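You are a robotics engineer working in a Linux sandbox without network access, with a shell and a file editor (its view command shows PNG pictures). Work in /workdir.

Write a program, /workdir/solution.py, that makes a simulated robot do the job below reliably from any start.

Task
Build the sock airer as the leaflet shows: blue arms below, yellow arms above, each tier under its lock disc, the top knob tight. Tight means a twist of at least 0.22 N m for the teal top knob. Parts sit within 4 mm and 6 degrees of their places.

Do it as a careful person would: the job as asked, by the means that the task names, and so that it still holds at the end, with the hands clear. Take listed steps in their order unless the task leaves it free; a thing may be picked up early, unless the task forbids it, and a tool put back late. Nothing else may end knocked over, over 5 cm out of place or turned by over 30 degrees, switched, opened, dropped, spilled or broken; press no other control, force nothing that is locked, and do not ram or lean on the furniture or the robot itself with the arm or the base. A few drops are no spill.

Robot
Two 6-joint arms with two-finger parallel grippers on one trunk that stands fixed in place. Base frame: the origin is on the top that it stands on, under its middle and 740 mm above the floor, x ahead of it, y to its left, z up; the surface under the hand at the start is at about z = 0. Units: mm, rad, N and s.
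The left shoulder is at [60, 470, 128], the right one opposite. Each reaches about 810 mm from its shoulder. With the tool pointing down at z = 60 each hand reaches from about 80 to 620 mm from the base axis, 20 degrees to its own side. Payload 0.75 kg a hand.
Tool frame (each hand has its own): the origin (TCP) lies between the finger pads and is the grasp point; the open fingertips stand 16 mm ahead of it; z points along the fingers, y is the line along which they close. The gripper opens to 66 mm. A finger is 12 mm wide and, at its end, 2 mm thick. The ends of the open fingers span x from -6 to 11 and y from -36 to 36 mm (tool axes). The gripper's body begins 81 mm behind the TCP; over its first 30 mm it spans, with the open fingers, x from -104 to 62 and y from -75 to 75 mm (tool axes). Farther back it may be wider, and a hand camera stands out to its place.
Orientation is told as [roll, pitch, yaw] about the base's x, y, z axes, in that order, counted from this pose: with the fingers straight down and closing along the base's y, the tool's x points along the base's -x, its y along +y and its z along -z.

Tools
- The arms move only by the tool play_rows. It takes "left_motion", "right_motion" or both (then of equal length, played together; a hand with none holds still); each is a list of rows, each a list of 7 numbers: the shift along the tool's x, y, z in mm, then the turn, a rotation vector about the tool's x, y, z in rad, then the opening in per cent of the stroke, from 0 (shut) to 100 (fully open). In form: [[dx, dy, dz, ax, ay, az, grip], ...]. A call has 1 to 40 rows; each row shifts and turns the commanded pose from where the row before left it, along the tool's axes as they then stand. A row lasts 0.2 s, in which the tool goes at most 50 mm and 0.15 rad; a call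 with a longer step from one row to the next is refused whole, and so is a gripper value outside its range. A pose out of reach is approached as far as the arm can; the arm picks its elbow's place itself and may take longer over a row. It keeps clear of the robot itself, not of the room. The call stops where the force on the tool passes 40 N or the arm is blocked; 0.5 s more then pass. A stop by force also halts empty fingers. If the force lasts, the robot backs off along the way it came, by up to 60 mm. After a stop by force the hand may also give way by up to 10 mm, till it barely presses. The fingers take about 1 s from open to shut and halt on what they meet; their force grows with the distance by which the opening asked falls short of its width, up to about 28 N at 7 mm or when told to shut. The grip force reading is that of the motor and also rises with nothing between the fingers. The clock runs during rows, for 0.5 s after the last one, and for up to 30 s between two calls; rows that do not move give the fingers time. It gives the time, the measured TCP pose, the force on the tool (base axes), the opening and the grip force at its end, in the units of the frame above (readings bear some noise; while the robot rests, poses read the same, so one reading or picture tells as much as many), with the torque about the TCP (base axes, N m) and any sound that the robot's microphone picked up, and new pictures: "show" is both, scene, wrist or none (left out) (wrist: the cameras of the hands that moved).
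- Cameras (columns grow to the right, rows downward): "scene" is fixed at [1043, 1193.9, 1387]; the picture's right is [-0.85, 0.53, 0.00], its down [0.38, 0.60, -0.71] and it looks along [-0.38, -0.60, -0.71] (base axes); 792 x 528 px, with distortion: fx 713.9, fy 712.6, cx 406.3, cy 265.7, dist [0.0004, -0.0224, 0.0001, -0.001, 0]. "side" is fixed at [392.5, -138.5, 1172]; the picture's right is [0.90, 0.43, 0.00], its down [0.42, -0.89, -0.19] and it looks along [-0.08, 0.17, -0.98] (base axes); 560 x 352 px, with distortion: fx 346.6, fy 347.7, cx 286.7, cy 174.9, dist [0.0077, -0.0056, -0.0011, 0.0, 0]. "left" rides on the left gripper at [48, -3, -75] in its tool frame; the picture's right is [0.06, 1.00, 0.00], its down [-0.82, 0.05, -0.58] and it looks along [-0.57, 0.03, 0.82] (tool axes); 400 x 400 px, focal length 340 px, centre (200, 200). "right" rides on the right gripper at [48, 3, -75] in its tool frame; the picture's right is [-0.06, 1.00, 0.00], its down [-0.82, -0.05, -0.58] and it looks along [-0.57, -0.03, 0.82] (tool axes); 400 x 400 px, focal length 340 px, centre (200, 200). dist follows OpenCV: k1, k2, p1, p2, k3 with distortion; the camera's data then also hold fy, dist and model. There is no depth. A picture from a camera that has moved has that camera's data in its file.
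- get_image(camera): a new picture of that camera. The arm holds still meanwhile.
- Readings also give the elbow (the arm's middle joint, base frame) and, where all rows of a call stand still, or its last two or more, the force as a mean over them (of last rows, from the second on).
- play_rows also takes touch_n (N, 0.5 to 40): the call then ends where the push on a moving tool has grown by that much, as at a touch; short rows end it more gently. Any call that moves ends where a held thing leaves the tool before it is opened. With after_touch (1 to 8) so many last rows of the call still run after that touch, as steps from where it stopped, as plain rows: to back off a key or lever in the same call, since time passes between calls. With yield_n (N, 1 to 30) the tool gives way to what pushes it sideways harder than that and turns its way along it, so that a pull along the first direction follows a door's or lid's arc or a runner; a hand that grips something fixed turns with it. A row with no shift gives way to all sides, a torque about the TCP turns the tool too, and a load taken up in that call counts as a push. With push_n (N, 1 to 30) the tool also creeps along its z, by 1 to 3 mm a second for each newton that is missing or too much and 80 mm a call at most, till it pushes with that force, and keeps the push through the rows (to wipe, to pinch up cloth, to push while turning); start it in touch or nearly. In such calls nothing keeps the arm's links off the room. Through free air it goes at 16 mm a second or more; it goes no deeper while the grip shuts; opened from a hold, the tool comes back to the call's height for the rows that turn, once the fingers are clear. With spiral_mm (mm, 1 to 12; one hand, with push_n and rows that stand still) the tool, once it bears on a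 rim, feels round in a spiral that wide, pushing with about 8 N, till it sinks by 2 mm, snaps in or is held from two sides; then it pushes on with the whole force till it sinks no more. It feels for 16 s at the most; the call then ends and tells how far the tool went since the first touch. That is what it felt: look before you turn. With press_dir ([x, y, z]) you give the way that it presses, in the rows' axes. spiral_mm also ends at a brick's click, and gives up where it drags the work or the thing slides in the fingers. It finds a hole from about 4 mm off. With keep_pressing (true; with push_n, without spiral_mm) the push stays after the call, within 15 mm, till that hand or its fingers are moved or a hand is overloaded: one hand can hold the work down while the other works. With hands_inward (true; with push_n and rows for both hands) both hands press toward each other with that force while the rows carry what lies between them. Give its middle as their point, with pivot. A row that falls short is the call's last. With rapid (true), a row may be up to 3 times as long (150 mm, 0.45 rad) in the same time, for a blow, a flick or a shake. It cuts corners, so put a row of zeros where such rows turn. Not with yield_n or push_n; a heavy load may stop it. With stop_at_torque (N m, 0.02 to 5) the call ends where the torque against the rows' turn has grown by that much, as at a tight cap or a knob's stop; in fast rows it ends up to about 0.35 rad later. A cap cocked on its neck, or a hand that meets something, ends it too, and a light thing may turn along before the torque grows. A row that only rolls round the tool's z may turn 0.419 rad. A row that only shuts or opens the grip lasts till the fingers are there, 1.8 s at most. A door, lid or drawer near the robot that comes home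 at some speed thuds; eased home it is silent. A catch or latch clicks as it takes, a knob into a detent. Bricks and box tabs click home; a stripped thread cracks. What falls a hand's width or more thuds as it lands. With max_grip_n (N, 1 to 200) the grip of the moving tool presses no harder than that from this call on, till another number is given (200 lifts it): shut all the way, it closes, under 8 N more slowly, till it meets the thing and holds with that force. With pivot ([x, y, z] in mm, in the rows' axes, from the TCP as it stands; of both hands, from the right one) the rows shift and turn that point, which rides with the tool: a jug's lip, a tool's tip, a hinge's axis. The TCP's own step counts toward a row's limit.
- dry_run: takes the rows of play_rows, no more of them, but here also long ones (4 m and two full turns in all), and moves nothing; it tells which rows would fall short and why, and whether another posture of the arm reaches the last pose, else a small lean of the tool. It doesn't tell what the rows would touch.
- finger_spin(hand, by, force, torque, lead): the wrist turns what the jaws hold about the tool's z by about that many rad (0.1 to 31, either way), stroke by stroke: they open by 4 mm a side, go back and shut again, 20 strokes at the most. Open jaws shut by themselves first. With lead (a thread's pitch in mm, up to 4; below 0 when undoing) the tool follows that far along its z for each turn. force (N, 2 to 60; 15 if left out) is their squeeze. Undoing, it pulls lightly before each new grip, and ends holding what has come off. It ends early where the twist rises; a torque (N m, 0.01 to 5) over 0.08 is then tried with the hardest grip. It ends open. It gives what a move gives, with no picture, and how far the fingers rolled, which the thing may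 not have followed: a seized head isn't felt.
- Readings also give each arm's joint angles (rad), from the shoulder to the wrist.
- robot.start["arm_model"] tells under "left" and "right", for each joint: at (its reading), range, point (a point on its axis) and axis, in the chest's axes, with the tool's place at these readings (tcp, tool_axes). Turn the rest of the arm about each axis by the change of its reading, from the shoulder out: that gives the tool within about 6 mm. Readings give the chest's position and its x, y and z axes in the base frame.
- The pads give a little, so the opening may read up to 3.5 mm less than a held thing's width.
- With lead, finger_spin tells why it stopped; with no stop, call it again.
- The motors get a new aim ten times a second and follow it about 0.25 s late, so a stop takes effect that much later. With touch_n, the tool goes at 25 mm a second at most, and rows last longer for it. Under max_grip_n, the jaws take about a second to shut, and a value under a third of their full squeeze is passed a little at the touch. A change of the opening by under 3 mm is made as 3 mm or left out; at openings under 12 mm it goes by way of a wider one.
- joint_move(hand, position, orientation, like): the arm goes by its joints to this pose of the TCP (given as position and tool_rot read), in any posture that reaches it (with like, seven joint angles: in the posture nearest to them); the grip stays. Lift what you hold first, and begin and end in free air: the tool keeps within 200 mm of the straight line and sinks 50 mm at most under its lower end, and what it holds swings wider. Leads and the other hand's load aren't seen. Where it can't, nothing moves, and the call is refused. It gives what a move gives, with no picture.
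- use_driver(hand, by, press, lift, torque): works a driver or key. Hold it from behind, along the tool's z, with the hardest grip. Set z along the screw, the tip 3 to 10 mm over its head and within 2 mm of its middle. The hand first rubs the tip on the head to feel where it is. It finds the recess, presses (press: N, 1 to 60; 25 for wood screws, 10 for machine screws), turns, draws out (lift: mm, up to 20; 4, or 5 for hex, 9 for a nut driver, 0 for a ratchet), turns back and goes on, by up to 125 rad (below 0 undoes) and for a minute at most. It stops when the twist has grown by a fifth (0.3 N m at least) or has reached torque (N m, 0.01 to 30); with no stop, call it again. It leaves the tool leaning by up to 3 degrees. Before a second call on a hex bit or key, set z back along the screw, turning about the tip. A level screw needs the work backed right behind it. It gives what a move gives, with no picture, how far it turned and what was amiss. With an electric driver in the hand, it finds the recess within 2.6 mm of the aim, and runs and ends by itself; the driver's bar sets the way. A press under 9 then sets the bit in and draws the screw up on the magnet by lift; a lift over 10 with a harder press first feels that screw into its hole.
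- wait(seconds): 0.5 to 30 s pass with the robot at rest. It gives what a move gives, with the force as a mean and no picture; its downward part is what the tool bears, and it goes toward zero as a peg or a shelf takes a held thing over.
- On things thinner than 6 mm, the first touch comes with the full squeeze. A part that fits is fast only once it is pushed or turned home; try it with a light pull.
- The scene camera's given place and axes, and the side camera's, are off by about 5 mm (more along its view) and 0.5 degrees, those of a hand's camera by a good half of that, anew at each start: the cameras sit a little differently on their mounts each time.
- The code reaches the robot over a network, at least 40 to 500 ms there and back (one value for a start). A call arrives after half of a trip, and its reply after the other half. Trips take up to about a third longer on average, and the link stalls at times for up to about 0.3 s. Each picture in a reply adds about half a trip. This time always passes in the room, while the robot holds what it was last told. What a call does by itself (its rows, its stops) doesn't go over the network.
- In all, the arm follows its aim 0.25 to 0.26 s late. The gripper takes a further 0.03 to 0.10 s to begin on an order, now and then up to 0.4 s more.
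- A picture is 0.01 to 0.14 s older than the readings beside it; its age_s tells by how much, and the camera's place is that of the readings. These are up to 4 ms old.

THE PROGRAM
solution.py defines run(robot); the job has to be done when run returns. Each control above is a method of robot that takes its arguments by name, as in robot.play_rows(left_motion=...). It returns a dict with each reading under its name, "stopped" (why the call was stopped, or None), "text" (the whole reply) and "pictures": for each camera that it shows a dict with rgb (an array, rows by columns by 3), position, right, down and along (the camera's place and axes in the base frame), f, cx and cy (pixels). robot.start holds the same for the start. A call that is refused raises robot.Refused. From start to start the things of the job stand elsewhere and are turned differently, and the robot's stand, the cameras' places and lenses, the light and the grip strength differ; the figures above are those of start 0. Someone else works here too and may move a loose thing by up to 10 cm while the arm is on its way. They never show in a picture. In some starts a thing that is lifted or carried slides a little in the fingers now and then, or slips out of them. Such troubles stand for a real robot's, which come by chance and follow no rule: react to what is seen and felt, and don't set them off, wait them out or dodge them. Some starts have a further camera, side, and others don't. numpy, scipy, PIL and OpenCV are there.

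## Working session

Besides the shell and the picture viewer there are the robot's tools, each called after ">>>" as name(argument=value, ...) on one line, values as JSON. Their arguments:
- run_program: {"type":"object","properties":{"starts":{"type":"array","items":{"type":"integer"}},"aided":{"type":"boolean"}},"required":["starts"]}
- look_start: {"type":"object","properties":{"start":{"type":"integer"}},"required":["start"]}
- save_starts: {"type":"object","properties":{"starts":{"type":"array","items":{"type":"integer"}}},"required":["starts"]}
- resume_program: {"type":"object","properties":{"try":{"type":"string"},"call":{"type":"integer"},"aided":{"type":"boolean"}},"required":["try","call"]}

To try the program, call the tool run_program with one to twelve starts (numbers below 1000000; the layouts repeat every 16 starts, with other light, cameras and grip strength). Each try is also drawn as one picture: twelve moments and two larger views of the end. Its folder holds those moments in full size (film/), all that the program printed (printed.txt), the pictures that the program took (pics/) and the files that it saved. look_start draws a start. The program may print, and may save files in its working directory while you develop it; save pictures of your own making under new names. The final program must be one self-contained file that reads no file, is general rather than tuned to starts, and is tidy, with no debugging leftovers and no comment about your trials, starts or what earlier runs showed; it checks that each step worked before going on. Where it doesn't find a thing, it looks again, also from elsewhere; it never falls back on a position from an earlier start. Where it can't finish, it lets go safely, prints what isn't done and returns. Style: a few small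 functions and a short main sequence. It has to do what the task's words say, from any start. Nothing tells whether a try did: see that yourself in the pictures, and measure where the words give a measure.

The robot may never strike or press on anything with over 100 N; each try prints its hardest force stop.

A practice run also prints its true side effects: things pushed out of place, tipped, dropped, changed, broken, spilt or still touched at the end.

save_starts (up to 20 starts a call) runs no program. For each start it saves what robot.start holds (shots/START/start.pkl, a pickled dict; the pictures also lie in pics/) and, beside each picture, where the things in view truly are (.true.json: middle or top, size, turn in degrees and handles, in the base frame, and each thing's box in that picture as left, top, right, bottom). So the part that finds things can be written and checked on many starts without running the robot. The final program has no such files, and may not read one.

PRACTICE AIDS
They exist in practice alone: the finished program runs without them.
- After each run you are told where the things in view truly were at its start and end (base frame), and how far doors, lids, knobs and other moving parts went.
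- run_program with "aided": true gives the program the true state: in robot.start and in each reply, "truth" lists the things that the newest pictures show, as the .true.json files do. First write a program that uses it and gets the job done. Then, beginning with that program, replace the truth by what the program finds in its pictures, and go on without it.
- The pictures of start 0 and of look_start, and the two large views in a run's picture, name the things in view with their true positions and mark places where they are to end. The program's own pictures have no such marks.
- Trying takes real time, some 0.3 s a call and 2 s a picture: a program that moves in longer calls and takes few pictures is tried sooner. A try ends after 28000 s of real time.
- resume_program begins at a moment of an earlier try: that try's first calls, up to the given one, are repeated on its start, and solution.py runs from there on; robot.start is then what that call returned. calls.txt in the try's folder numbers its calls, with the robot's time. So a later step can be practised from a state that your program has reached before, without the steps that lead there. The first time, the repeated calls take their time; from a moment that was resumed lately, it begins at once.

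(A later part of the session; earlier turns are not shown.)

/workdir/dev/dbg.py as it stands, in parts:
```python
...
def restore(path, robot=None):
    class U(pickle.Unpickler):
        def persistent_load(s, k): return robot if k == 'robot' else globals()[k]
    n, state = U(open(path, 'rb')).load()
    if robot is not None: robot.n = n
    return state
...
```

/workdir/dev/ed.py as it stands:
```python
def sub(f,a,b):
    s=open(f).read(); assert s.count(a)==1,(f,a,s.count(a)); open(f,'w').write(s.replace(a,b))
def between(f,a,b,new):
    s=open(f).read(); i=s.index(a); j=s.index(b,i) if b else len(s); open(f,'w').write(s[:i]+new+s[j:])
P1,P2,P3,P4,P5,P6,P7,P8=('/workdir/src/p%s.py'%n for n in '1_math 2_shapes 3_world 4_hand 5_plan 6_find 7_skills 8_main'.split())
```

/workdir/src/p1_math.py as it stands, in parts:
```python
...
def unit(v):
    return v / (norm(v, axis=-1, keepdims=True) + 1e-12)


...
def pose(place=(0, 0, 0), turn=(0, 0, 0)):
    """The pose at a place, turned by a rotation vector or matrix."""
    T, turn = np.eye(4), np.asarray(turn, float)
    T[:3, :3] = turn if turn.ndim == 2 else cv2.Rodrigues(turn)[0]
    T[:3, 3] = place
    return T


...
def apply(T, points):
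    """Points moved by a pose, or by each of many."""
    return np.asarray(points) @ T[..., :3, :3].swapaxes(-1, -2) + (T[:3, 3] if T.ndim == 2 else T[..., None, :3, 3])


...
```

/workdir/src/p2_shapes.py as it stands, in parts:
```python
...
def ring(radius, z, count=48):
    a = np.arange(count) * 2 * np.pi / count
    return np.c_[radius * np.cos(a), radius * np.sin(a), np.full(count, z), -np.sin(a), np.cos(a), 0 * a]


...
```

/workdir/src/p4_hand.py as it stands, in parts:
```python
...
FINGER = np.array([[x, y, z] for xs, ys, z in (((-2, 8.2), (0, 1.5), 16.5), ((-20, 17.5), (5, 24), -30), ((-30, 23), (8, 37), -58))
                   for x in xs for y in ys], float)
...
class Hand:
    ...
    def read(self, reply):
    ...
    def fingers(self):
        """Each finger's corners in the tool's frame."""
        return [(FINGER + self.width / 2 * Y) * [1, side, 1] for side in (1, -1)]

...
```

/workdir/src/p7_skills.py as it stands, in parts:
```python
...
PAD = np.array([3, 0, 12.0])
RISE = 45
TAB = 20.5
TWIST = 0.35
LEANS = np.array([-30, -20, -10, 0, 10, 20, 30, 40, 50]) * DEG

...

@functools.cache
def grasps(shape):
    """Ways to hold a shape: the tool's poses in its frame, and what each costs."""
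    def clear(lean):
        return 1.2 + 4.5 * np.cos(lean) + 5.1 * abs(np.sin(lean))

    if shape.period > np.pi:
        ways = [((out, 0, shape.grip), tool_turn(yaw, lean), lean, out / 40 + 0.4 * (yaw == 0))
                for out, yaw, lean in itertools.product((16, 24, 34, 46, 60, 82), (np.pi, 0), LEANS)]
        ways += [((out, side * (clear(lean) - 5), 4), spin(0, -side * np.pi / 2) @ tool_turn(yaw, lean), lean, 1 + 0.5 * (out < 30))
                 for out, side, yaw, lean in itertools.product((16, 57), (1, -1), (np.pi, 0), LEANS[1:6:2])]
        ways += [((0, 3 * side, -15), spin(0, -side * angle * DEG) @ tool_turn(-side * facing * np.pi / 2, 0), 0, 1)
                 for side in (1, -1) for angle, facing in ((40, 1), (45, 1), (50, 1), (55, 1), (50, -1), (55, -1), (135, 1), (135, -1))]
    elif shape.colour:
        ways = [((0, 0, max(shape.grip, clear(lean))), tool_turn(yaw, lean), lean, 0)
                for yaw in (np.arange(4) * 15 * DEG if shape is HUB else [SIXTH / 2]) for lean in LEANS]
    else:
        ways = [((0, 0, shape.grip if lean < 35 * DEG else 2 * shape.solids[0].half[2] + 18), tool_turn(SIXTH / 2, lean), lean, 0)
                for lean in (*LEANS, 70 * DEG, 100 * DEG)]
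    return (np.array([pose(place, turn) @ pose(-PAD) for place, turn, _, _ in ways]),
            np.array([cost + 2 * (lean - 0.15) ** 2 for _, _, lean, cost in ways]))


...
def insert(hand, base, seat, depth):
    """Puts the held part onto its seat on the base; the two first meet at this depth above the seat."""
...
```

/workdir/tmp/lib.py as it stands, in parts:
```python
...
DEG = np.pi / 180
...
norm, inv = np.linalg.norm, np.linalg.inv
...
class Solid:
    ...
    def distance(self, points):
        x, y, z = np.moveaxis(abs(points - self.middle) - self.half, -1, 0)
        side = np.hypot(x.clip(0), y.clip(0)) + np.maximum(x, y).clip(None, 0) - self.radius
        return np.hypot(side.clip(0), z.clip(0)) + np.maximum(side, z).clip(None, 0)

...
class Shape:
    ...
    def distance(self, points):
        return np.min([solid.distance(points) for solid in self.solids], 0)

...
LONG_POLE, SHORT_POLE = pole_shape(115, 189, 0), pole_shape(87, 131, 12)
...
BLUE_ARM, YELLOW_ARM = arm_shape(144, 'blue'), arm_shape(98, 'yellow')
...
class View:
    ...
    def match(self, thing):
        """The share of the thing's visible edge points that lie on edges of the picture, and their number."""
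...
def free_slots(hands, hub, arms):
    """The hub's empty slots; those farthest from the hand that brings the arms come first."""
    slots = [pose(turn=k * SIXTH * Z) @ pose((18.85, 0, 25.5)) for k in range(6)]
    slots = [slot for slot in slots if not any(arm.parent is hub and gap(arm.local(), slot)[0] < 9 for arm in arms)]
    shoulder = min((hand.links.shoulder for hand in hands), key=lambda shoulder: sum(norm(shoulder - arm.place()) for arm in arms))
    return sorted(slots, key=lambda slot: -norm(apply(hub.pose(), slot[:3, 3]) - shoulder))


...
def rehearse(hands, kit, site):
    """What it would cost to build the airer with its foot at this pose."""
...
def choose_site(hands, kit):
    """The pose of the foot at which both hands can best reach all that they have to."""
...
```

```bash
cd /workdir && cat > tmp/w2.py <<'EOF'
import sys,glob,re,collections
exec(open('/workdir/src/p1_math.py').read()); exec(open('/workdir/src/p2_shapes.py').read())
# finger inner face as points
pts=[]
for s in np.arange(0,75,1.0):
    x0=-2-0.386*s; x1=8.2+0.2*s
    for x in np.linspace(x0,x1,25): pts.append((x,0.112*s,16.5-s))
pts=np.array(pts)
def room(tcp,xaxis,tier):
    xa=unit(np.array(xaxis)); 
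    za=np.cross(xa,Y); 
    if za[2]>0: za=-za
    P=np.array(tcp)+np.outer(pts[:,0],xa)+np.outer(pts[:,2],za)+np.outer(pts[:,1]+4.45,Y)
    P=P+[18.85,0,25.5]
    top=(74,44)[tier]
    n=ring(1,0,6)[:,:3]
    side=(P@n.T).max(1)-6.95
    z=P[:,2]-(top-2)
    d=np.hypot(side.clip(0),z.clip(0))+np.maximum(side,z).clip(None,0)
    return d.min()
T=collections.defaultdict(list)
for f in sorted(glob.glob('/workdir/runs/0[23]*/notes.txt')):
    if int(f.split('/')[-2][:3])<int(sys.argv[1]): continue
    cur=None
    for l in open(f):
        m=re.match(r'\[\d+\] PLAN (blue|yellow) arm \w+ \S+ \[(.*?)\] (\S+) \[(.*?)\]',l)
        if ' PLAN ' in l: cur=None
        if m:
            tcp=np.array(m[2].split(),float); xa=np.array(m[4].split(),float)
            if abs(xa[1])>0.01 or abs(tcp[1])>0.01: continue
            lean=round(float(m[3])); tier=int(m[1]=='yellow')
            za=np.cross(xa,Y); za*=-np.sign(za[2])
            out=round((tcp+3*xa+12*za)[0])
            cur=dict(key=(m[1],out,'x+' if xa[0]>0 else 'x-',lean*(1 if za[0]>0 else -1),round(room(tcp,xa,tier),1)),w=0,f=f.split('/')[-2],low=False)
        elif cur:
            if 'stage' in l and not cur['low']: cur['low']=True; T[cur['key']].append(cur)
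            if 'WRIGGLE' in l: cur['w']+=1
            if 'SEATED' in l: cur['left']=float(l.split()[-2])
for k in sorted(T,key=lambda k:k[-1]):
    v=T[k]; print(k,len(v),'wriggled',[(c['f'],c['w']) for c in v if c['w']],'left %.1f'%np.mean([c['left'] for c in v if 'left' in c] or [99]))
EOF
python3 tmp/w2.py 25 | cut -c1-220
```

```text
('yellow', 16, 'x+', 40, np.float64(0.5)) 18 wriggled [('026_start22', 12)] left 0.8
('yellow', 16, 'x+', 50, np.float64(0.5)) 3 wriggled [('026_start30', 12), ('037_start62', 1), ('037_start67', 6)] left 2.2
('blue', 16, 'x+', 30, np.float64(0.8)) 15 wriggled [] left 0.2
('blue', 16, 'x+', 20, np.float64(1.3)) 44 wriggled [('026_start16', 1), ('028_start33', 6), ('033_start39', 1), ('033_start52', 1)] left 0.0
('yellow', 34, 'x+', 50, np.float64(2.1)) 1 wriggled [] left 0.7
('blue', 16, 'x+', 10, np.float64(3.0)) 1 wriggled [] left -0.1
('blue', 16, 'x-', 20, np.float64(3.4)) 23 wriggled [('033_start52', 1)] left -0.1
('yellow', 24, 'x+', 40, np.float64(3.7)) 8 wriggled [] left -0.4
('yellow', 16, 'x+', 30, np.float64(4.1)) 39 wriggled [('028_start35', 1), ('028_start36', 2), ('030_start32', 1), ('030_start41', 6)] left -0.0
('yellow', 16, 'x+', 20, np.float64(7.0)) 30 wriggled [] left -0.0
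('blue', 24, 'x-', 20, np.float64(7.3)) 5 wriggled [('028_start36', 1)] left 0.0
('yellow', 16, 'x-', 30, np.float64(7.3)) 3 wriggled [] left -1.1
('blue', 16, 'x+', 0, np.float64(7.3)) 9 wriggled [('030_start35', 1)] left -0.1
('blue', 16, 'x-', 10, np.float64(7.8)) 38 wriggled [('028_start41', 3)] left -0.4
('yellow', 24, 'x+', 30, np.float64(7.8)) 1 wriggled [] left -1.2
('yellow', 34, 'x+', 40, np.float64(7.8)) 1 wriggled [] left 0.2
('yellow', 16, 'x-', 20, np.float64(11.7)) 22 wriggled [] left 0.2
('blue', 16, 'x+', -10, np.float64(12.9)) 2 wriggled [] left -0.1
('blue', 16, 'x-', 0, np.float64(13.1)) 10 wriggled [] left -0.3
('yellow', 24, 'x-', 30, np.float64(13.1)) 11 wriggled [('026_start19', 3)] left -0.3
('yellow', 16, 'x+', -10, np.float64(18.8)) 3 wriggled [] left -0.9
('yellow', 34, 'x-', 30, np.float64(20.6)) 4 wriggled [] left -0.6
('yellow', 46, 'x+', 30, np.float64(20.8)) 1 wriggled [] left -2.3
('blue', 16, 'x-', -10, np.float64(20.9)) 72 wriggled [('026_start19', 9), ('026_start30', 12)] left -0.1
('blue', 16, 'x-', -40, np.float64(21.1)) 1 wriggled [] left -0.2
('yellow', 16, 'x-', -50, np.float64(21.1)) 8 wriggled [] left -1.6
('yellow', 16, 'x-', -40, np.float64(21.1)) 9 wriggled [] left -1.1
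('yellow', 16, 'x-', -30, np.float64(21.2)) 27 wriggled [] left -0.6
('blue', 16, 'x-', -30, np.float64(21.2)) 1 wriggled [] left 0.7
('yellow', 16, 'x+', -20, np.float64(21.4)) 7 wriggled [] left -0.3
('blue', 16, 'x-', -20, np.float64(21.5)) 59 wriggled [('026_start16', 3)] left 0.3
('yellow', 16, 'x-', -20, np.float64(21.5)) 60 wriggled [] left -0.4
('yellow', 16, 'x-', -10, np.float64(21.6)) 7 wriggled [] left -0.7
('blue', 24, 'x-', -10, np.float64(28.9)) 1 wriggled [] left 1.1
('yellow', 24, 'x-', -20, np.float64(29.5)) 1 wriggled [] left -1.3
('blue', 24, 'x-', -20, np.float64(29.5)) 2 wriggled [] left 0.5
```

```bash
cd /workdir && python3 - <<'EOF'
import cv2,numpy as np,glob
ims=[cv2.imread(glob.glob('runs/037_start67/v%04d_*.jpg'%n)[0]) for n in (561,575,590)]
cv2.imwrite('tmp/a.png',cv2.resize(np.hstack(ims),None,fx=0.62,fy=0.62,interpolation=cv2.INTER_AREA))
EOF
```

```text
(no output)
```

View /workdir/tmp/a.png

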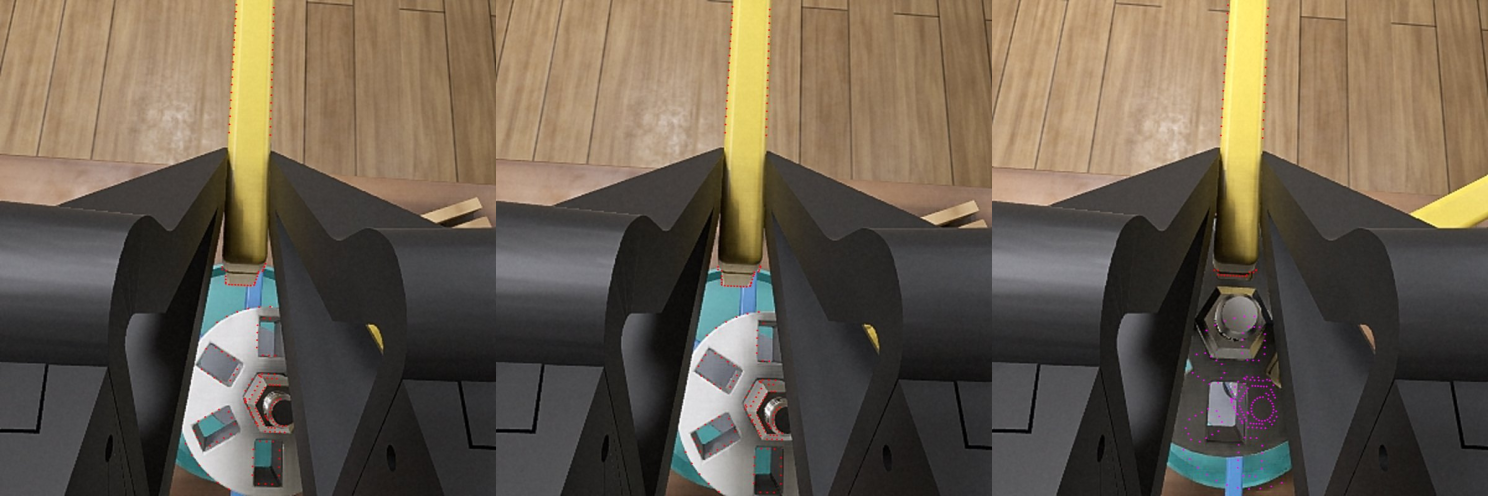

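```bash
cd /workdir && cp -r src tmp/src_before_pole && python3 - <<'EOF'
import sys; sys.path.insert(0,'dev')
from ed import *
sub(P7,'''@functools.cache
def grasps(shape):''','''def pinch(tools, shape):
    """The cost of grasps on an arm for how near its pole comes between the shut fingers."""
    pole = LONG_POLE if shape is BLUE_ARM else SHORT_POLE
    edges = np.linspace(FINGER[[0, 2]], FINGER[[8, 10]], 40).reshape(-1, 3) + shape.width / 2 * Y
    room = pole.distance(apply(tools, edges) + SLOT_SEAT + 2 * pole.solids[0].half).min(-1)
    return np.where(room > 3.8, np.exp(2 - room / 2.2), np.inf)


@functools.cache
def grasps(shape):''')
sub(P7,'''    return (np.array([pose(place, turn) @ pose(-PAD) for place, turn, _, _ in ways]),
            np.array([cost + 2 * (lean - 0.15) ** 2 for _, _, lean, cost in ways]))''','''    tools = np.array([pose(place, turn) @ pose(-PAD) for place, turn, _, _ in ways])
    costs = np.array([cost + 2 * (lean - 0.15) ** 2 for _, _, lean, cost in ways])
    return tools, costs + (pinch(tools, shape) if shape.period > np.pi else 0)''')
sub(P7,"TAB = 20.5\n","TAB = 20.5\nSLOT_SEAT = np.array([18.85, 0, 25.5])\n")
sub(P8,"pose((18.85, 0, 25.5))","pose(SLOT_SEAT)")
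EOF
grep -n 'def apply' -A6 src/p1_math.py; cat dev/build.sh; ls runs | grep -E '^03[0-7]' | tr '\n' ' '; nproc
cat > tmp/g1.py <<'EOF'
import glob
for f in sorted(glob.glob('/workdir/src/p*.py')): exec(open(f).read())
for sh in (BLUE_ARM,YELLOW_ARM):
    t,c=grasps(sh); p=pinch(t,sh)
    print(sh.colour); print(np.round(p[:108].reshape(6,2,9),1)[:4].reshape(4,18)); print(np.round(p[108:],1))
EOF
python3 tmp/g1.py
```

```text
82:def apply(T, points):
83-    """Points moved by a pose, or by each of many."""
84-    return np.asarray(points) @ T[..., :3, :3].swapaxes(-1, -2) + (T[:3, 3] if T.ndim == 2 else T[..., None, :3, 3])
85-
86-
87-def lever(offset):
88-    """Carries a small shift and turn over to a point at this offset."""
#!/bin/bash
# build.sh extra files...
cd /workdir; cat src/p*.py > solution.py
for f in "$@"; do cat dev/$f >> solution.py; done
python3 -m py_compile solution.py
030_start32 030_start35 030_start39 030_start41 030_start43 030_start44 030_start45 030_start46 030_start47 030_start48 030_start49 030_start50 031_start32 032_start32 033_start39 033_start45 033_start49 033_start51 033_start52 033_start53 033_start54 033_start55 033_start56 033_start57 033_start58 033_start59 034_start45 035_start53 036_start60 036_start61 036_start62 036_start63 036_start64 036_start65 036_start66 036_start67 036_start68 036_start69 036_start70 036_start71 037_start62 037_start67 2
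blue
[[inf 1.2 0.1 0.  0.  0.  0.  0.  0.  0.  0.  0.  0.1 inf inf inf inf inf]
 [1.1 0.2 0.  0.  0.  0.  0.  0.  0.  0.  0.  0.  0.  0.2 1.2 inf inf inf]
 [0.3 0.  0.  0.  0.  0.  0.  0.  0.  0.  0.  0.  0.  0.  0.3 1.  1.3 inf]
 [0.  0.  0.  0.  0.  0.  0.  0.  0.  0.  0.  0.  0.  0.  0.  0.5 0.7 0.8]]
[0.  0.  0.  0.  0.  0.  0.  0.  0.  0.  0.  0.  0.  0.  0.  0.  0.  0.
 0.  0.  0.  0.  0.  0.  1.1 1.1 1.1 1.1 0.  0.  inf 0.  0.  0.  0.  0.
 1.2 1.2 0.  inf]
yellow
[[0.5 0.1 0.  0.  0.  0.  0.  0.  0.  0.  0.  0.  0.  0.1 0.6 0.9 inf inf]
 [0.1 0.  0.  0.  0.  0.  0.  0.  0.  0.  0.  0.  0.  0.  0.1 0.5 1.2 inf]
 [0.  0.  0.  0.  0.  0.  0.  0.  0.  0.  0.  0.  0.  0.  0.  0.1 0.4 inf]
 [0.  0.  0.  0.  0.  0.  0.  0.  0.  0.  0.  0.  0.  0.  0.  0.  0.2 0.5]]
[0.  0.  0.  0.  0.  0.  0.  0.  0.  0.  0.  0.  0.  0.  0.  0.  0.  0.
 0.  0.  0.  0.  0.  0.  1.1 1.1 1.1 1.1 0.  0.  inf 0.  0.  0.  0.  0.
 1.2 1.2 0.  inf]
```

```bash
cd /workdir && cat > tmp/g2.py <<'EOF'
import glob,sys,time
src=sys.argv[1]
for f in sorted(glob.glob('/workdir/%s/p*.py'%src)): exec(open(f).read())
exec(open('/workdir/dev/dbg.py').read())
rows=[]
def note(*a):
    if a and a[0]=='site': rows.append(a)
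for r in sys.argv[2:]:
    ck=sorted(glob.glob('/workdir/runs/%s/ck*.pkl'%r))[0]
    hands,kit,done=restore(ck)
    rows.clear(); t=time.time()
    site=choose_site(hands,kit)
    a=[x for x in rows if norm(x[1]-site[:2,3])<0.1][0]
    print(r,int(r.split('start')[1])%16,np.round(a[1]),a[2],'%.1f'%a[4],'max %.1f'%a[3].max(),'n12',int((a[3]>=12).sum()),'here %.1f'%rows[0][4],'t %.0f'%(time.time()-t),flush=True)
EOF
R="030_start32 033_start49 030_start50 037_start67 033_start52 033_start53 033_start54 033_start55 033_start56 033_start57 033_start58 033_start59 030_start44 033_start45 037_start62 030_start47"
(OMP_NUM_THREADS=1 python3 tmp/g2.py src $R > tmp/g2_new.txt 2>&1 &) ; OMP_NUM_THREADS=1 python3 tmp/g2.py tmp/src_before_pole $R > tmp/g2_old.txt 2>&1; sleep 20; paste tmp/g2_old.txt <(cut -d' ' -f3- tmp/g2_new.txt)
```

```text
Still running in the background as job /tmp/bash_jobs.1000/22079e8763ed (pid 17240).
```

```bash
cd /workdir && sleep 20; paste tmp/g2_old.txt <(cut -d' ' -f3- tmp/g2_new.txt)
```

```text
030_start32 0 [175.  50.] 30 13.1 max 1.4 n12 0 here 31.4 t 20	[175.  50.] 30 15.4 max 2.1 n12 0 here 31.5 t 21
033_start49 1 [181.  47.] 19 15.1 max 2.4 n12 0 here 15.1 t 46	[175.  20.] 30 15.8 max 2.5 n12 0 here 17.3 t 47
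030_start50 2 [179.  22.] -7 13.7 max 1.7 n12 0 here 13.7 t 46	[179.  22.] -7 15.4 max 2.4 n12 0 here 15.4 t 46
037_start67 3 [175.  20.] 30 15.8 max 1.8 n12 0 here 17.7 t 46	[175.  20.] 30 17.5 max 2.5 n12 0 here 19.8 t 45
033_start52 4 [175.  50.] 30 14.3 max 1.5 n12 0 here 35.5 t 43	[175.  20.] 30 16.2 max 2.5 n12 0 here 37.8 t 43
033_start53 5 [175.  50.] 30 14.0 max 1.4 n12 0 here 36.5 t 40	[175.  20.] 30 16.1 max 2.5 n12 0 here 39.2 t 40
033_start54 6 [175.  50.] 30 14.1 max 1.4 n12 0 here 16.7 t 42	[175.  20.] 30 15.9 max 2.5 n12 0 here 21.4 t 42
033_start55 7 [175.  50.] 30 13.7 max 1.5 n12 0 here 27.1 t 44	[175.  20.] 30 15.6 max 2.5 n12 0 here 30.1 t 44
033_start56 8 [201.  32.] 28 14.5 max 1.9 n12 0 here 14.5 t 44	[175.  20.] 30 15.5 max 2.5 n12 0 here 17.2 t 44
033_start57 9 [182.   4.] -21 15.9 max 1.9 n12 0 here 15.9 t 44	[182.   4.] -21 17.4 max 2.6 n12 0 here 17.4 t 44
033_start58 10 [175.  50.] 30 14.3 max 1.4 n12 0 here 17.5 t 31	[175.  20.] 30 16.3 max 2.5 n12 0 here 21.6 t 32
033_start59 11 [175.  50.] 30 13.1 max 1.4 n12 0 here 15.3 t 40	[175.  50.] 30 15.4 max 2.1 n12 0 here 18.1 t 41
030_start44 12 [175.  50.] 30 13.5 max 1.4 n12 0 here 34.4 t 46	[175.  20.] 30 15.6 max 2.5 n12 0 here 36.3 t 46
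033_start45 13 [175.  20.] 30 15.8 max 2.3 n12 0 here 59.0 t 34	[175.  20.] 30 16.7 max 2.5 n12 0 here 61.8 t 34
037_start62 14 [175. -10.] 30 15.4 max 2.5 n12 0 here 36.7 t 47	[175.  20.] 30 16.4 max 2.6 n12 0 here 39.2 t 46
030_start47 15 [175.  50.] 30 13.4 max 1.4 n12 0 here 15.2 t 46	[175.  20.] 30 15.2 max 2.5 n12 0 here 19.1 t 46
```

```bash
cd /workdir && cat > tmp/g3.py <<'EOF'
import glob,sys,time
src=sys.argv[1]
for f in sorted(glob.glob('/workdir/%s/p*.py'%src)): exec(open(f).read())
exec(open('/workdir/dev/dbg.py').read())
def note(*a): pass
_plan=plan; out=[]
def plan(hands,part,*a):
    r=_plan(hands,part,*a)
    if part.shape.period>np.pi:
        g=r[2]; p=apply(g,PAD); z=g[:3,2]
        out.append('%s%d%s%+d%s(%.1f)'%(r[1].side[0].upper(),round(p[0]),'x+' if g[0,0]>0 else 'x-',round(np.arcsin(z[0])/DEG),'S' if abs(z[1])>0.05 else '',r[0]))
    return r
for r in sys.argv[2:]:
    ck=sorted(glob.glob('/workdir/runs/%s/ck*.pkl'%r))[0]
    hands,kit,done=restore(ck)
    for x,y,a in ((175,20,30),(175,50,30),(175,35,15),(175,35,0),(175,35,45),(160,50,30),(160,35,15)):
        out.clear(); c=rehearse(hands,kit,pose((x,y,0),a*DEG*Z))
        print(r[-2:],x,y,a,'%.1f'%c,' '.join(out))
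EOF
(OMP_NUM_THREADS=1 python3 tmp/g3.py src 033_start54 033_start59 > tmp/g3_new.txt 2>&1 &) ; OMP_NUM_THREADS=1 python3 tmp/g3.py tmp/src_before_pole 033_start54 > tmp/g3_old.txt 2>&1; sleep 35; cat tmp/g3_old.txt; echo; cat tmp/g3_new.txt
```

```text
54 175 20 30 14.2 R16x-+10(1.0) R16x-+10(1.0) R16x-+10(1.0) R16x--10(0.6) R16x--10(0.6) R16x--20(0.9) L16x++30(1.6) L16x++30(1.3) L16x++40(1.8) L16x--40(1.4) L16x--20(0.7) L16x--10(1.0)
54 175 50 30 14.1 R16x-+20(1.3) R16x++20(1.1) R16x++20(1.4) R16x--20(0.7) R16x--10(0.6) R16x--20(1.0) L16x-+20(1.3) L16x++20(1.1) L16x++30(1.4) L16x--30(1.2) L16x--20(0.7) L16x--10(0.9)
54 175 35 15 15.6 R16x-+20(1.2) R16x++20(1.1) R16x++20(1.1) R16x--10(0.6) R16x--10(0.6) R16x++0(1.0) L16x++20(1.2) L16x++20(1.2) L16x++40(2.4) L16x++40(2.4) L16x--10(0.8) L16x--20(0.7)
54 175 35 0 13.8 R16x-+20(1.2) R16x++20(1.1) R16x++20(1.2) R16x--10(0.7) R16x--10(0.6) R16x--20(0.8) L16x-+20(1.4) L16x++30(1.2) L16x++30(1.5) L16x--30(1.3) L16x--20(0.7) L16x--10(1.0)
54 175 35 45 13.9 R16x++20(1.1) R16x++20(1.1) R16x++20(1.3) R16x--20(1.2) R16x--10(0.6) R16x--10(0.6) L16x-+20(1.4) L16x++30(1.3) L16x++30(1.3) L16x--20(0.8) L16x--20(0.8) L16x+-10(1.3)
54 160 50 30 13.6 R16x-+20(1.2) R16x++20(1.1) R16x++20(1.3) R16x--20(0.7) R16x--10(0.6) R16x++0(1.0) L16x-+20(1.2) L16x++20(1.1) L16x++30(1.4) L16x--30(1.1) L16x--20(0.7) L16x--10(1.1)
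54 160 35 15 15.0 R16x-+10(1.2) R16x++20(1.1) R16x++20(1.1) R16x--10(0.6) R16x--10(0.6) R16x++0(1.0) L16x++20(1.2) L16x++20(1.2) L16x++40(2.1) L16x++40(2.5) L16x--20(0.7) L16x--10(0.8)

54 175 20 30 15.9 R16x-+10(1.1) R16x-+10(1.1) R24x-+10(1.1) R16x--10(0.6) R16x--10(0.6) R16x--20(0.9) L24x-+30(1.8) L34x++30(1.8) L34x++40(2.5) L16x--40(1.4) L16x--20(0.7) L16x--10(1.0)
54 175 50 30 16.4 R24x-+20(1.6) R24x-+20(1.6) R24x-+20(2.1) R16x--20(0.7) R16x--10(0.6) R16x--20(1.0) L16x-+20(1.3) L24x++20(1.4) L34x++30(1.8) L16x--30(1.2) L16x--20(0.7) L16x--10(0.9)
54 175 35 15 18.5 R34x-+20(1.5) R16x-+10(1.5) R16x-+10(1.5) R16x--10(0.6) R16x--10(0.6) R24x++0(1.1) L24x++20(1.5) L24x++20(1.5) L46x++40(2.8) L46x++40(3.0) L16x--10(0.8) L16x--20(0.7)
54 175 35 0 15.9 R34x-+20(1.5) R16x-+10(1.5) R16x-+10(1.5) R16x--10(0.7) R16x--10(0.6) R16x--20(0.8) L16x-+20(1.5) L34x++30(1.7) L34x++30(2.1) L16x--30(1.3) L16x--20(0.7) L16x--20(0.9)
54 175 35 45 15.9 R34x-+20(1.5) R24x-+20(1.5) R24x-+10(1.4) R16x--20(1.2) R16x--10(0.6) R16x--10(0.6) L16x-+20(1.5) L34x++30(1.8) L34x++30(1.8) L16x--20(0.8) L16x--20(0.8) L16x+-10(1.3)
54 160 50 30 15.6 R24x-+20(1.5) R24x-+20(1.6) R24x-+20(1.8) R16x--20(0.7) R16x--10(0.6) R16x--20(1.1) L16x-+20(1.3) L24x++20(1.3) L24x++20(1.6) L16x--30(1.1) L16x--20(0.7) L16x--10(1.1)
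54 160 35 15 17.0 R16x-+10(1.3) R16x-+10(1.3) R16x-+10(1.3) R16x--10(0.6) R16x--10(0.6) R24x++0(1.1) L24x++20(1.4) L24x++20(1.5) L46x++40(2.7) L16x--50(2.6) L16x--20(0.7) L16x--10(0.8)
59 175 20 30 15.5 R16x-+10(1.1) R16x-+10(1.1) R24x-+10(1.1) R16x--10(0.6) R16x--10(0.6) R16x--20(0.9) L24x-+30(1.8) L34x++30(1.8) L34x++40(2.5) L16x--40(1.4) L16x--20(0.7) L16x--20(0.9)
59 175 50 30 15.4 R24x-+20(1.5) R24x-+20(1.6) R24x-+20(2.1) R16x--20(0.7) R16x--10(0.6) R16x--20(1.0) L16x-+20(1.3) L24x++20(1.4) L34x++30(1.8) L16x--30(1.2) L16x--20(0.7) L16x--20(0.9)
59 175 35 15 18.1 R24x-+20(1.5) R16x-+10(1.5) R16x-+10(1.5) R16x--10(0.6) R16x--10(0.6) R24x++0(1.1) L24x++20(1.5) L24x++20(1.5) L46x++40(2.8) L46x++40(3.0) L16x--20(0.7) L16x--20(0.6)
59 175 35 0 15.6 R24x-+20(1.5) R24x-+20(1.5) R16x-+10(1.5) R16x--10(0.7) R16x--10(0.6) R16x--20(0.8) L16x-+20(1.5) L34x++30(1.7) L34x++30(2.1) L16x--30(1.3) L16x--20(0.7) L16x--20(0.9)
59 175 35 45 15.6 R24x-+20(1.5) R24x-+20(1.5) R24x-+10(1.4) R16x--20(1.2) R16x--10(0.6) R16x--10(0.6) L16x-+20(1.5) L34x++30(1.8) L34x++30(1.8) L16x--20(0.9) L16x--20(0.8) L16x+-10(1.3)
59 160 50 30 14.9 R24x-+20(1.5) R24x-+20(1.6) R24x-+20(1.8) R16x--20(0.7) R16x--10(0.6) R16x--30(1.1) L16x-+20(1.3) L24x++20(1.3) L24x++20(1.6) L16x--30(1.1) L16x--20(0.7) L16x--20(1.0)
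59 160 35 15 17.1 R16x-+10(1.4) R16x-+10(1.3) R16x-+10(1.3) R16x--10(0.6) R16x--10(0.6) R24x++0(1.1) L24x++20(1.4) L24x++20(1.5) L46x++40(2.7) L46x++40(3.1) L16x--20(0.7) L16x--20(0.6)
```

```bash
cd /workdir && for r in 030_start41 028_start33 028_start41 037_start62; do echo == $r; grep -E 'PLAN|WRIGGLE|SEATED|TROUBLE|HOLD|stage -' runs/$r/notes.txt | awk '/PLAN/{if(w)printf "%s",buf; buf="";w=0} {buf=buf $0 "\n"} /WRIGGLE/{w=1} END{if(w)printf "%s",buf}' | cut -c1-130 | head -34; done
```

```text
== 030_start41
[580] PLAN yellow arm left 1.6424784381230237 [ 7.4   0.   13.39] 29.99999999999999 [ 0.87 -0.    0.5 ]
[594] HOLD yellow arm [ 0.81 -0.1  -0.41] [ 0.22  7.1  -0.53]
[597] HOLD yellow arm [-0.22  0.04  0.26] [ 0.02 -0.95  0.12]
[604]    WRIGGLE 14.2 [1.71 1.35 5.73] [-0.4  4.2  1.5]
[605]    WRIGGLE 13.9 [1.77 1.25 5.89] [-1.4  4.5  1.5]
[606]    WRIGGLE 13.8 [2.49 0.15 5.36] [ 0.  -1.5  6.4]
[610] HOLD yellow arm [-0.28  0.02  0.29] [ 0.04 -0.97  0.12]
[623]    WRIGGLE 13.7 [1.68 0.96 5.67] [-0.4  5.   2.3]
[624]    WRIGGLE 13.4 [ 1.22 -0.01 -1.09] [ 0.3  5.7 -5.8]
[626]    stage -3.0 [1.95 1.15 6.95] [ 1.2 -7.2  7.9]
[627]    WRIGGLE -2.1 [2.52 0.36 1.77] [ 0.6  3.1 -0.1]
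[628] HOLD yellow arm [-0.19  0.02  0.22] [ 0.03 -0.64  0.07]
[628] SEATED yellow arm -0.8891206962841807 1
[820] PLAN knob left 2.028941436922189 [ 3.4  -0.   21.89] 29.99999999999999 [ 0.87 -0.   -0.5 ]
[833] HOLD knob [-1.13  0.16  0.83] [-0.29 -4.68  0.49]
[836] HOLD knob [-0.38  0.01  0.71] [-0.02 -0.34  0.04]
[845]    stage -3.0 [-0.52  1.35  9.06] [ 0.5 -4.6  8.2]
[846]    WRIGGLE 0.1 [-0.4   1.13  5.89] [ 1.3 -5.3  7.6]
[847]    WRIGGLE -0.1 [-0.66  0.58  5.8 ] [ 1.2 -3.   5.3]
[848]    WRIGGLE -0.3 [-0.14  1.52  6.09] [0.6 1.1 0.4]
[851] HOLD knob [-0.14  0.03  0.38] [-0.   -0.96  0.01]
[859]    stage -3.0 [-0.35  1.95  8.66] [ 1.4 -3.7  8.2]
[860]    WRIGGLE -0.3 [-0.67  2.9   6.09] [ 1.3 -3.4  3.7]
[861]    WRIGGLE -0.2 [-0.71  3.44  6.1 ] [-0.8 -0.3  1.9]
[862]    WRIGGLE -0.1 [-0.09  1.97  5.81] [ 0.6 -4.8  5.8]
[865] HOLD knob [-0.16  0.05  0.3 ] [ 0.03 -0.29 -0.03]
[872]    stage -3.0 [-0.6   1.83  8.46] [ 0.9 -4.1  6.9]
[873]    WRIGGLE -0.5 [-0.58  3.99  6.29] [-2.5  4.8 -4.6]
[874]    WRIGGLE -0.3 [-0.1   1.4   5.81] [ 1.6 -4.3  8.3]
[875]    WRIGGLE -0.4 [0.02 2.42 6.  ] [-0.3 -1.4  1.1]
[878] HOLD knob [-0.09  0.04  0.2 ] [ 0.04 -0.28 -0.04]
[886]    stage -3.0 [-0.21  1.6   8.54] [ 1.2 -4.   6.8]
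[887]    WRIGGLE -0.5 [-0.53  2.85  6.28] [ 0.1 -2.2  0.9]
[888]    WRIGGLE -0.2 [-0.85  1.99  5.41] [ 1.1 -2.5  4.2]
== 028_start33
[261] PLAN blue arm right 1.1771537821166325 [ 9.08  0.   14.75] 19.999999999999993 [ 0.94 -0.    0.34]
[271] HOLD blue arm [0.07 0.01 0.03] [-0.06 -0.02  0.5 ]
[274] HOLD blue arm [ 0.21 -0.02  0.09] [ 0.01 -0.05 -0.11]
[285]    WRIGGLE 14.5 [-0.48 -1.13  7.56] [ 0.   1.  -0.1]
[286]    WRIGGLE 16.1 [-0.19 -1.33  5.59] [-0.6 -1.8 -1.8]
[287]    WRIGGLE 15.7 [ 0.57 -1.7   4.6 ] [0.7 2.3 2. ]
[291] HOLD blue arm [-0.07 -0.   -0.01] [ 0.01 -1.18 -0.06]
[299]    WRIGGLE 15.1 [ 0.52 -1.56  5.82] [0.9 5.4 5.1]
[300]    WRIGGLE 15.0 [-0.08 -1.48  1.6 ] [0.7 5.4 2.1]
[302]    stage -3.0 [ 2.5  -1.39  6.81] [1.4 6.8 3.6]
[303]    WRIGGLE -2.2 [ 2.86 -2.11  3.02] [ 1.3  5.2 -0.3]
[304] HOLD blue arm [-0.03  0.    0.02] [ 0.   -0.37 -0.04]
[304] SEATED blue arm 0.40293286467667144 1
== 028_start41
[210] PLAN blue arm right 0.9798894079604537 [16.87 -0.   16.84] 10.000000000000012 [-0.98  0.   -0.17]
[221] HOLD blue arm [-0.06 -0.22 -0.13] [ 0.35 -0.04  0.26]
[224] HOLD blue arm [-0.08  0.02 -0.18] [0.01 0.02 0.02]
[232]    WRIGGLE 9.0 [-1.38  1.79  1.77] [-2.1 -2.  -1.1]
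[234]    WRIGGLE 4.8 [-1.93  2.21  6.05] [-1.1  0.3  2.2]
[235]    WRIGGLE 4.8 [-1.77  2.68  5.42] [-0.7 -3.1  3.6]
[239] HOLD blue arm [-0.55  0.02  0.06] [ 0.03 11.95  0.03]
[249]    stage -3.0 [-0.    3.05  2.23] [1.2 3.4 9.4]
[250] HOLD blue arm [ 0. -0. -0.] [0. 0. 0.]
[250] SEATED blue arm -0.76539472894612 1
[438] PLAN short pole left 0.3125898185643313 [ -0.    -8.6  121.89] 29.99999999999999 [0.   0.87 0.5 ]
[451] HOLD short pole [ 0.19  0.07 -0.02] [0.22 0.18 0.28]
[454] HOLD short pole [-0.04 -0.02  0.08] [0.06 0.02 0.02]
[461]    WRIGGLE 16.2 [1.3  0.41 0.88] [ 2.2 -4.  -0.2]
[462]    stage -3.0 [ 1.38 -0.24  3.14] [ 2.8 -4.3  4.4]
[463] HOLD short pole [-0.02  0.01  0.03] [ 0.02 -0.15  0.  ]
[463] SEATED short pole -0.40260633169771154 0
[466] PLAN hub right 0.40956216961189834 [ 8.6  -0.   20.89] 29.99999999999999 [-0.87  0.    0.5 ]
[476] HOLD hub [-0.04 -0.05 -0.07] [-0.01 -1.26 -0.26]
[478] HOLD hub [-0.01 -0.   -0.2 ] [ 0.05 -0.74  0.01]
[488]    WRIGGLE 16.2 [-0.41  0.24 -1.28] [-1.4 -2.9 -2.7]
[489]    stage -3.0 [ 0.26 -1.48  6.05] [1.1 3.8 4.9]
[490]    WRIGGLE -3.0 [-0.42 -0.24  1.24] [-1.3 -2.6 -0.2]
[491]    stage -3.0 [-0.41 -0.19  1.27] [-0.3 -0.2  0.9]
[492] HOLD hub [-0.03  0.   -0.1 ] [ 0.03 -0.59  0.01]
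[492] SEATED hub -2.147049783516138 0
== 037_start62
[422] PLAN hub right 0.4494726542859742 [-2.23 -8.31 20.89] 29.99999999999999 [0.22 0.84 0.5 ]
[433] HOLD hub [-0.06  0.02  0.31] [ 0.11 -0.65  0.09]
[436] HOLD hub [ 0.08  0.   -0.17] [ 0.13 -0.52  0.13]
[446]    WRIGGLE 15.6 [ 0.1  -0.51 -0.32] [-1.4 -2.6 -2.4]
[447]    stage -3.0 [-0.74  0.24  3.13] [2.  3.8 2.9]
[448] HOLD hub [ 0.02  0.01 -0.12] [ 0.04 -0.29  0.05]
[448] SEATED hub -0.2512959593677806 0
[508] PLAN yellow arm left 2.608064198168871 [4.88 0.   9.92] 50.0 [ 0.64 -0.    0.77]
[519] HOLD yellow arm [-0.28  0.   -0.31] [ 0.   -0.09  0.14]
[523] HOLD yellow arm [-0.35 -0.   -0.36] [ 0.07 -0.59  0.02]
[532]    stage -0.7 [-0.82  0.88  5.84] [ 3.2 -5.3  6.3]
[533]    WRIGGLE -0.8 [-1.06  1.15  4.12] [ 2.9 -6.6  4.2]
[534]    stage -3.0 [-0.33 -0.59  5.62] [ 2.3 -3.4 13. ]
[535] HOLD yellow arm [ 0.13 -0.02  0.08] [-0.02 -0.13  0.  ]
[535] SEATED yellow arm 2.2131833852805016 0
```

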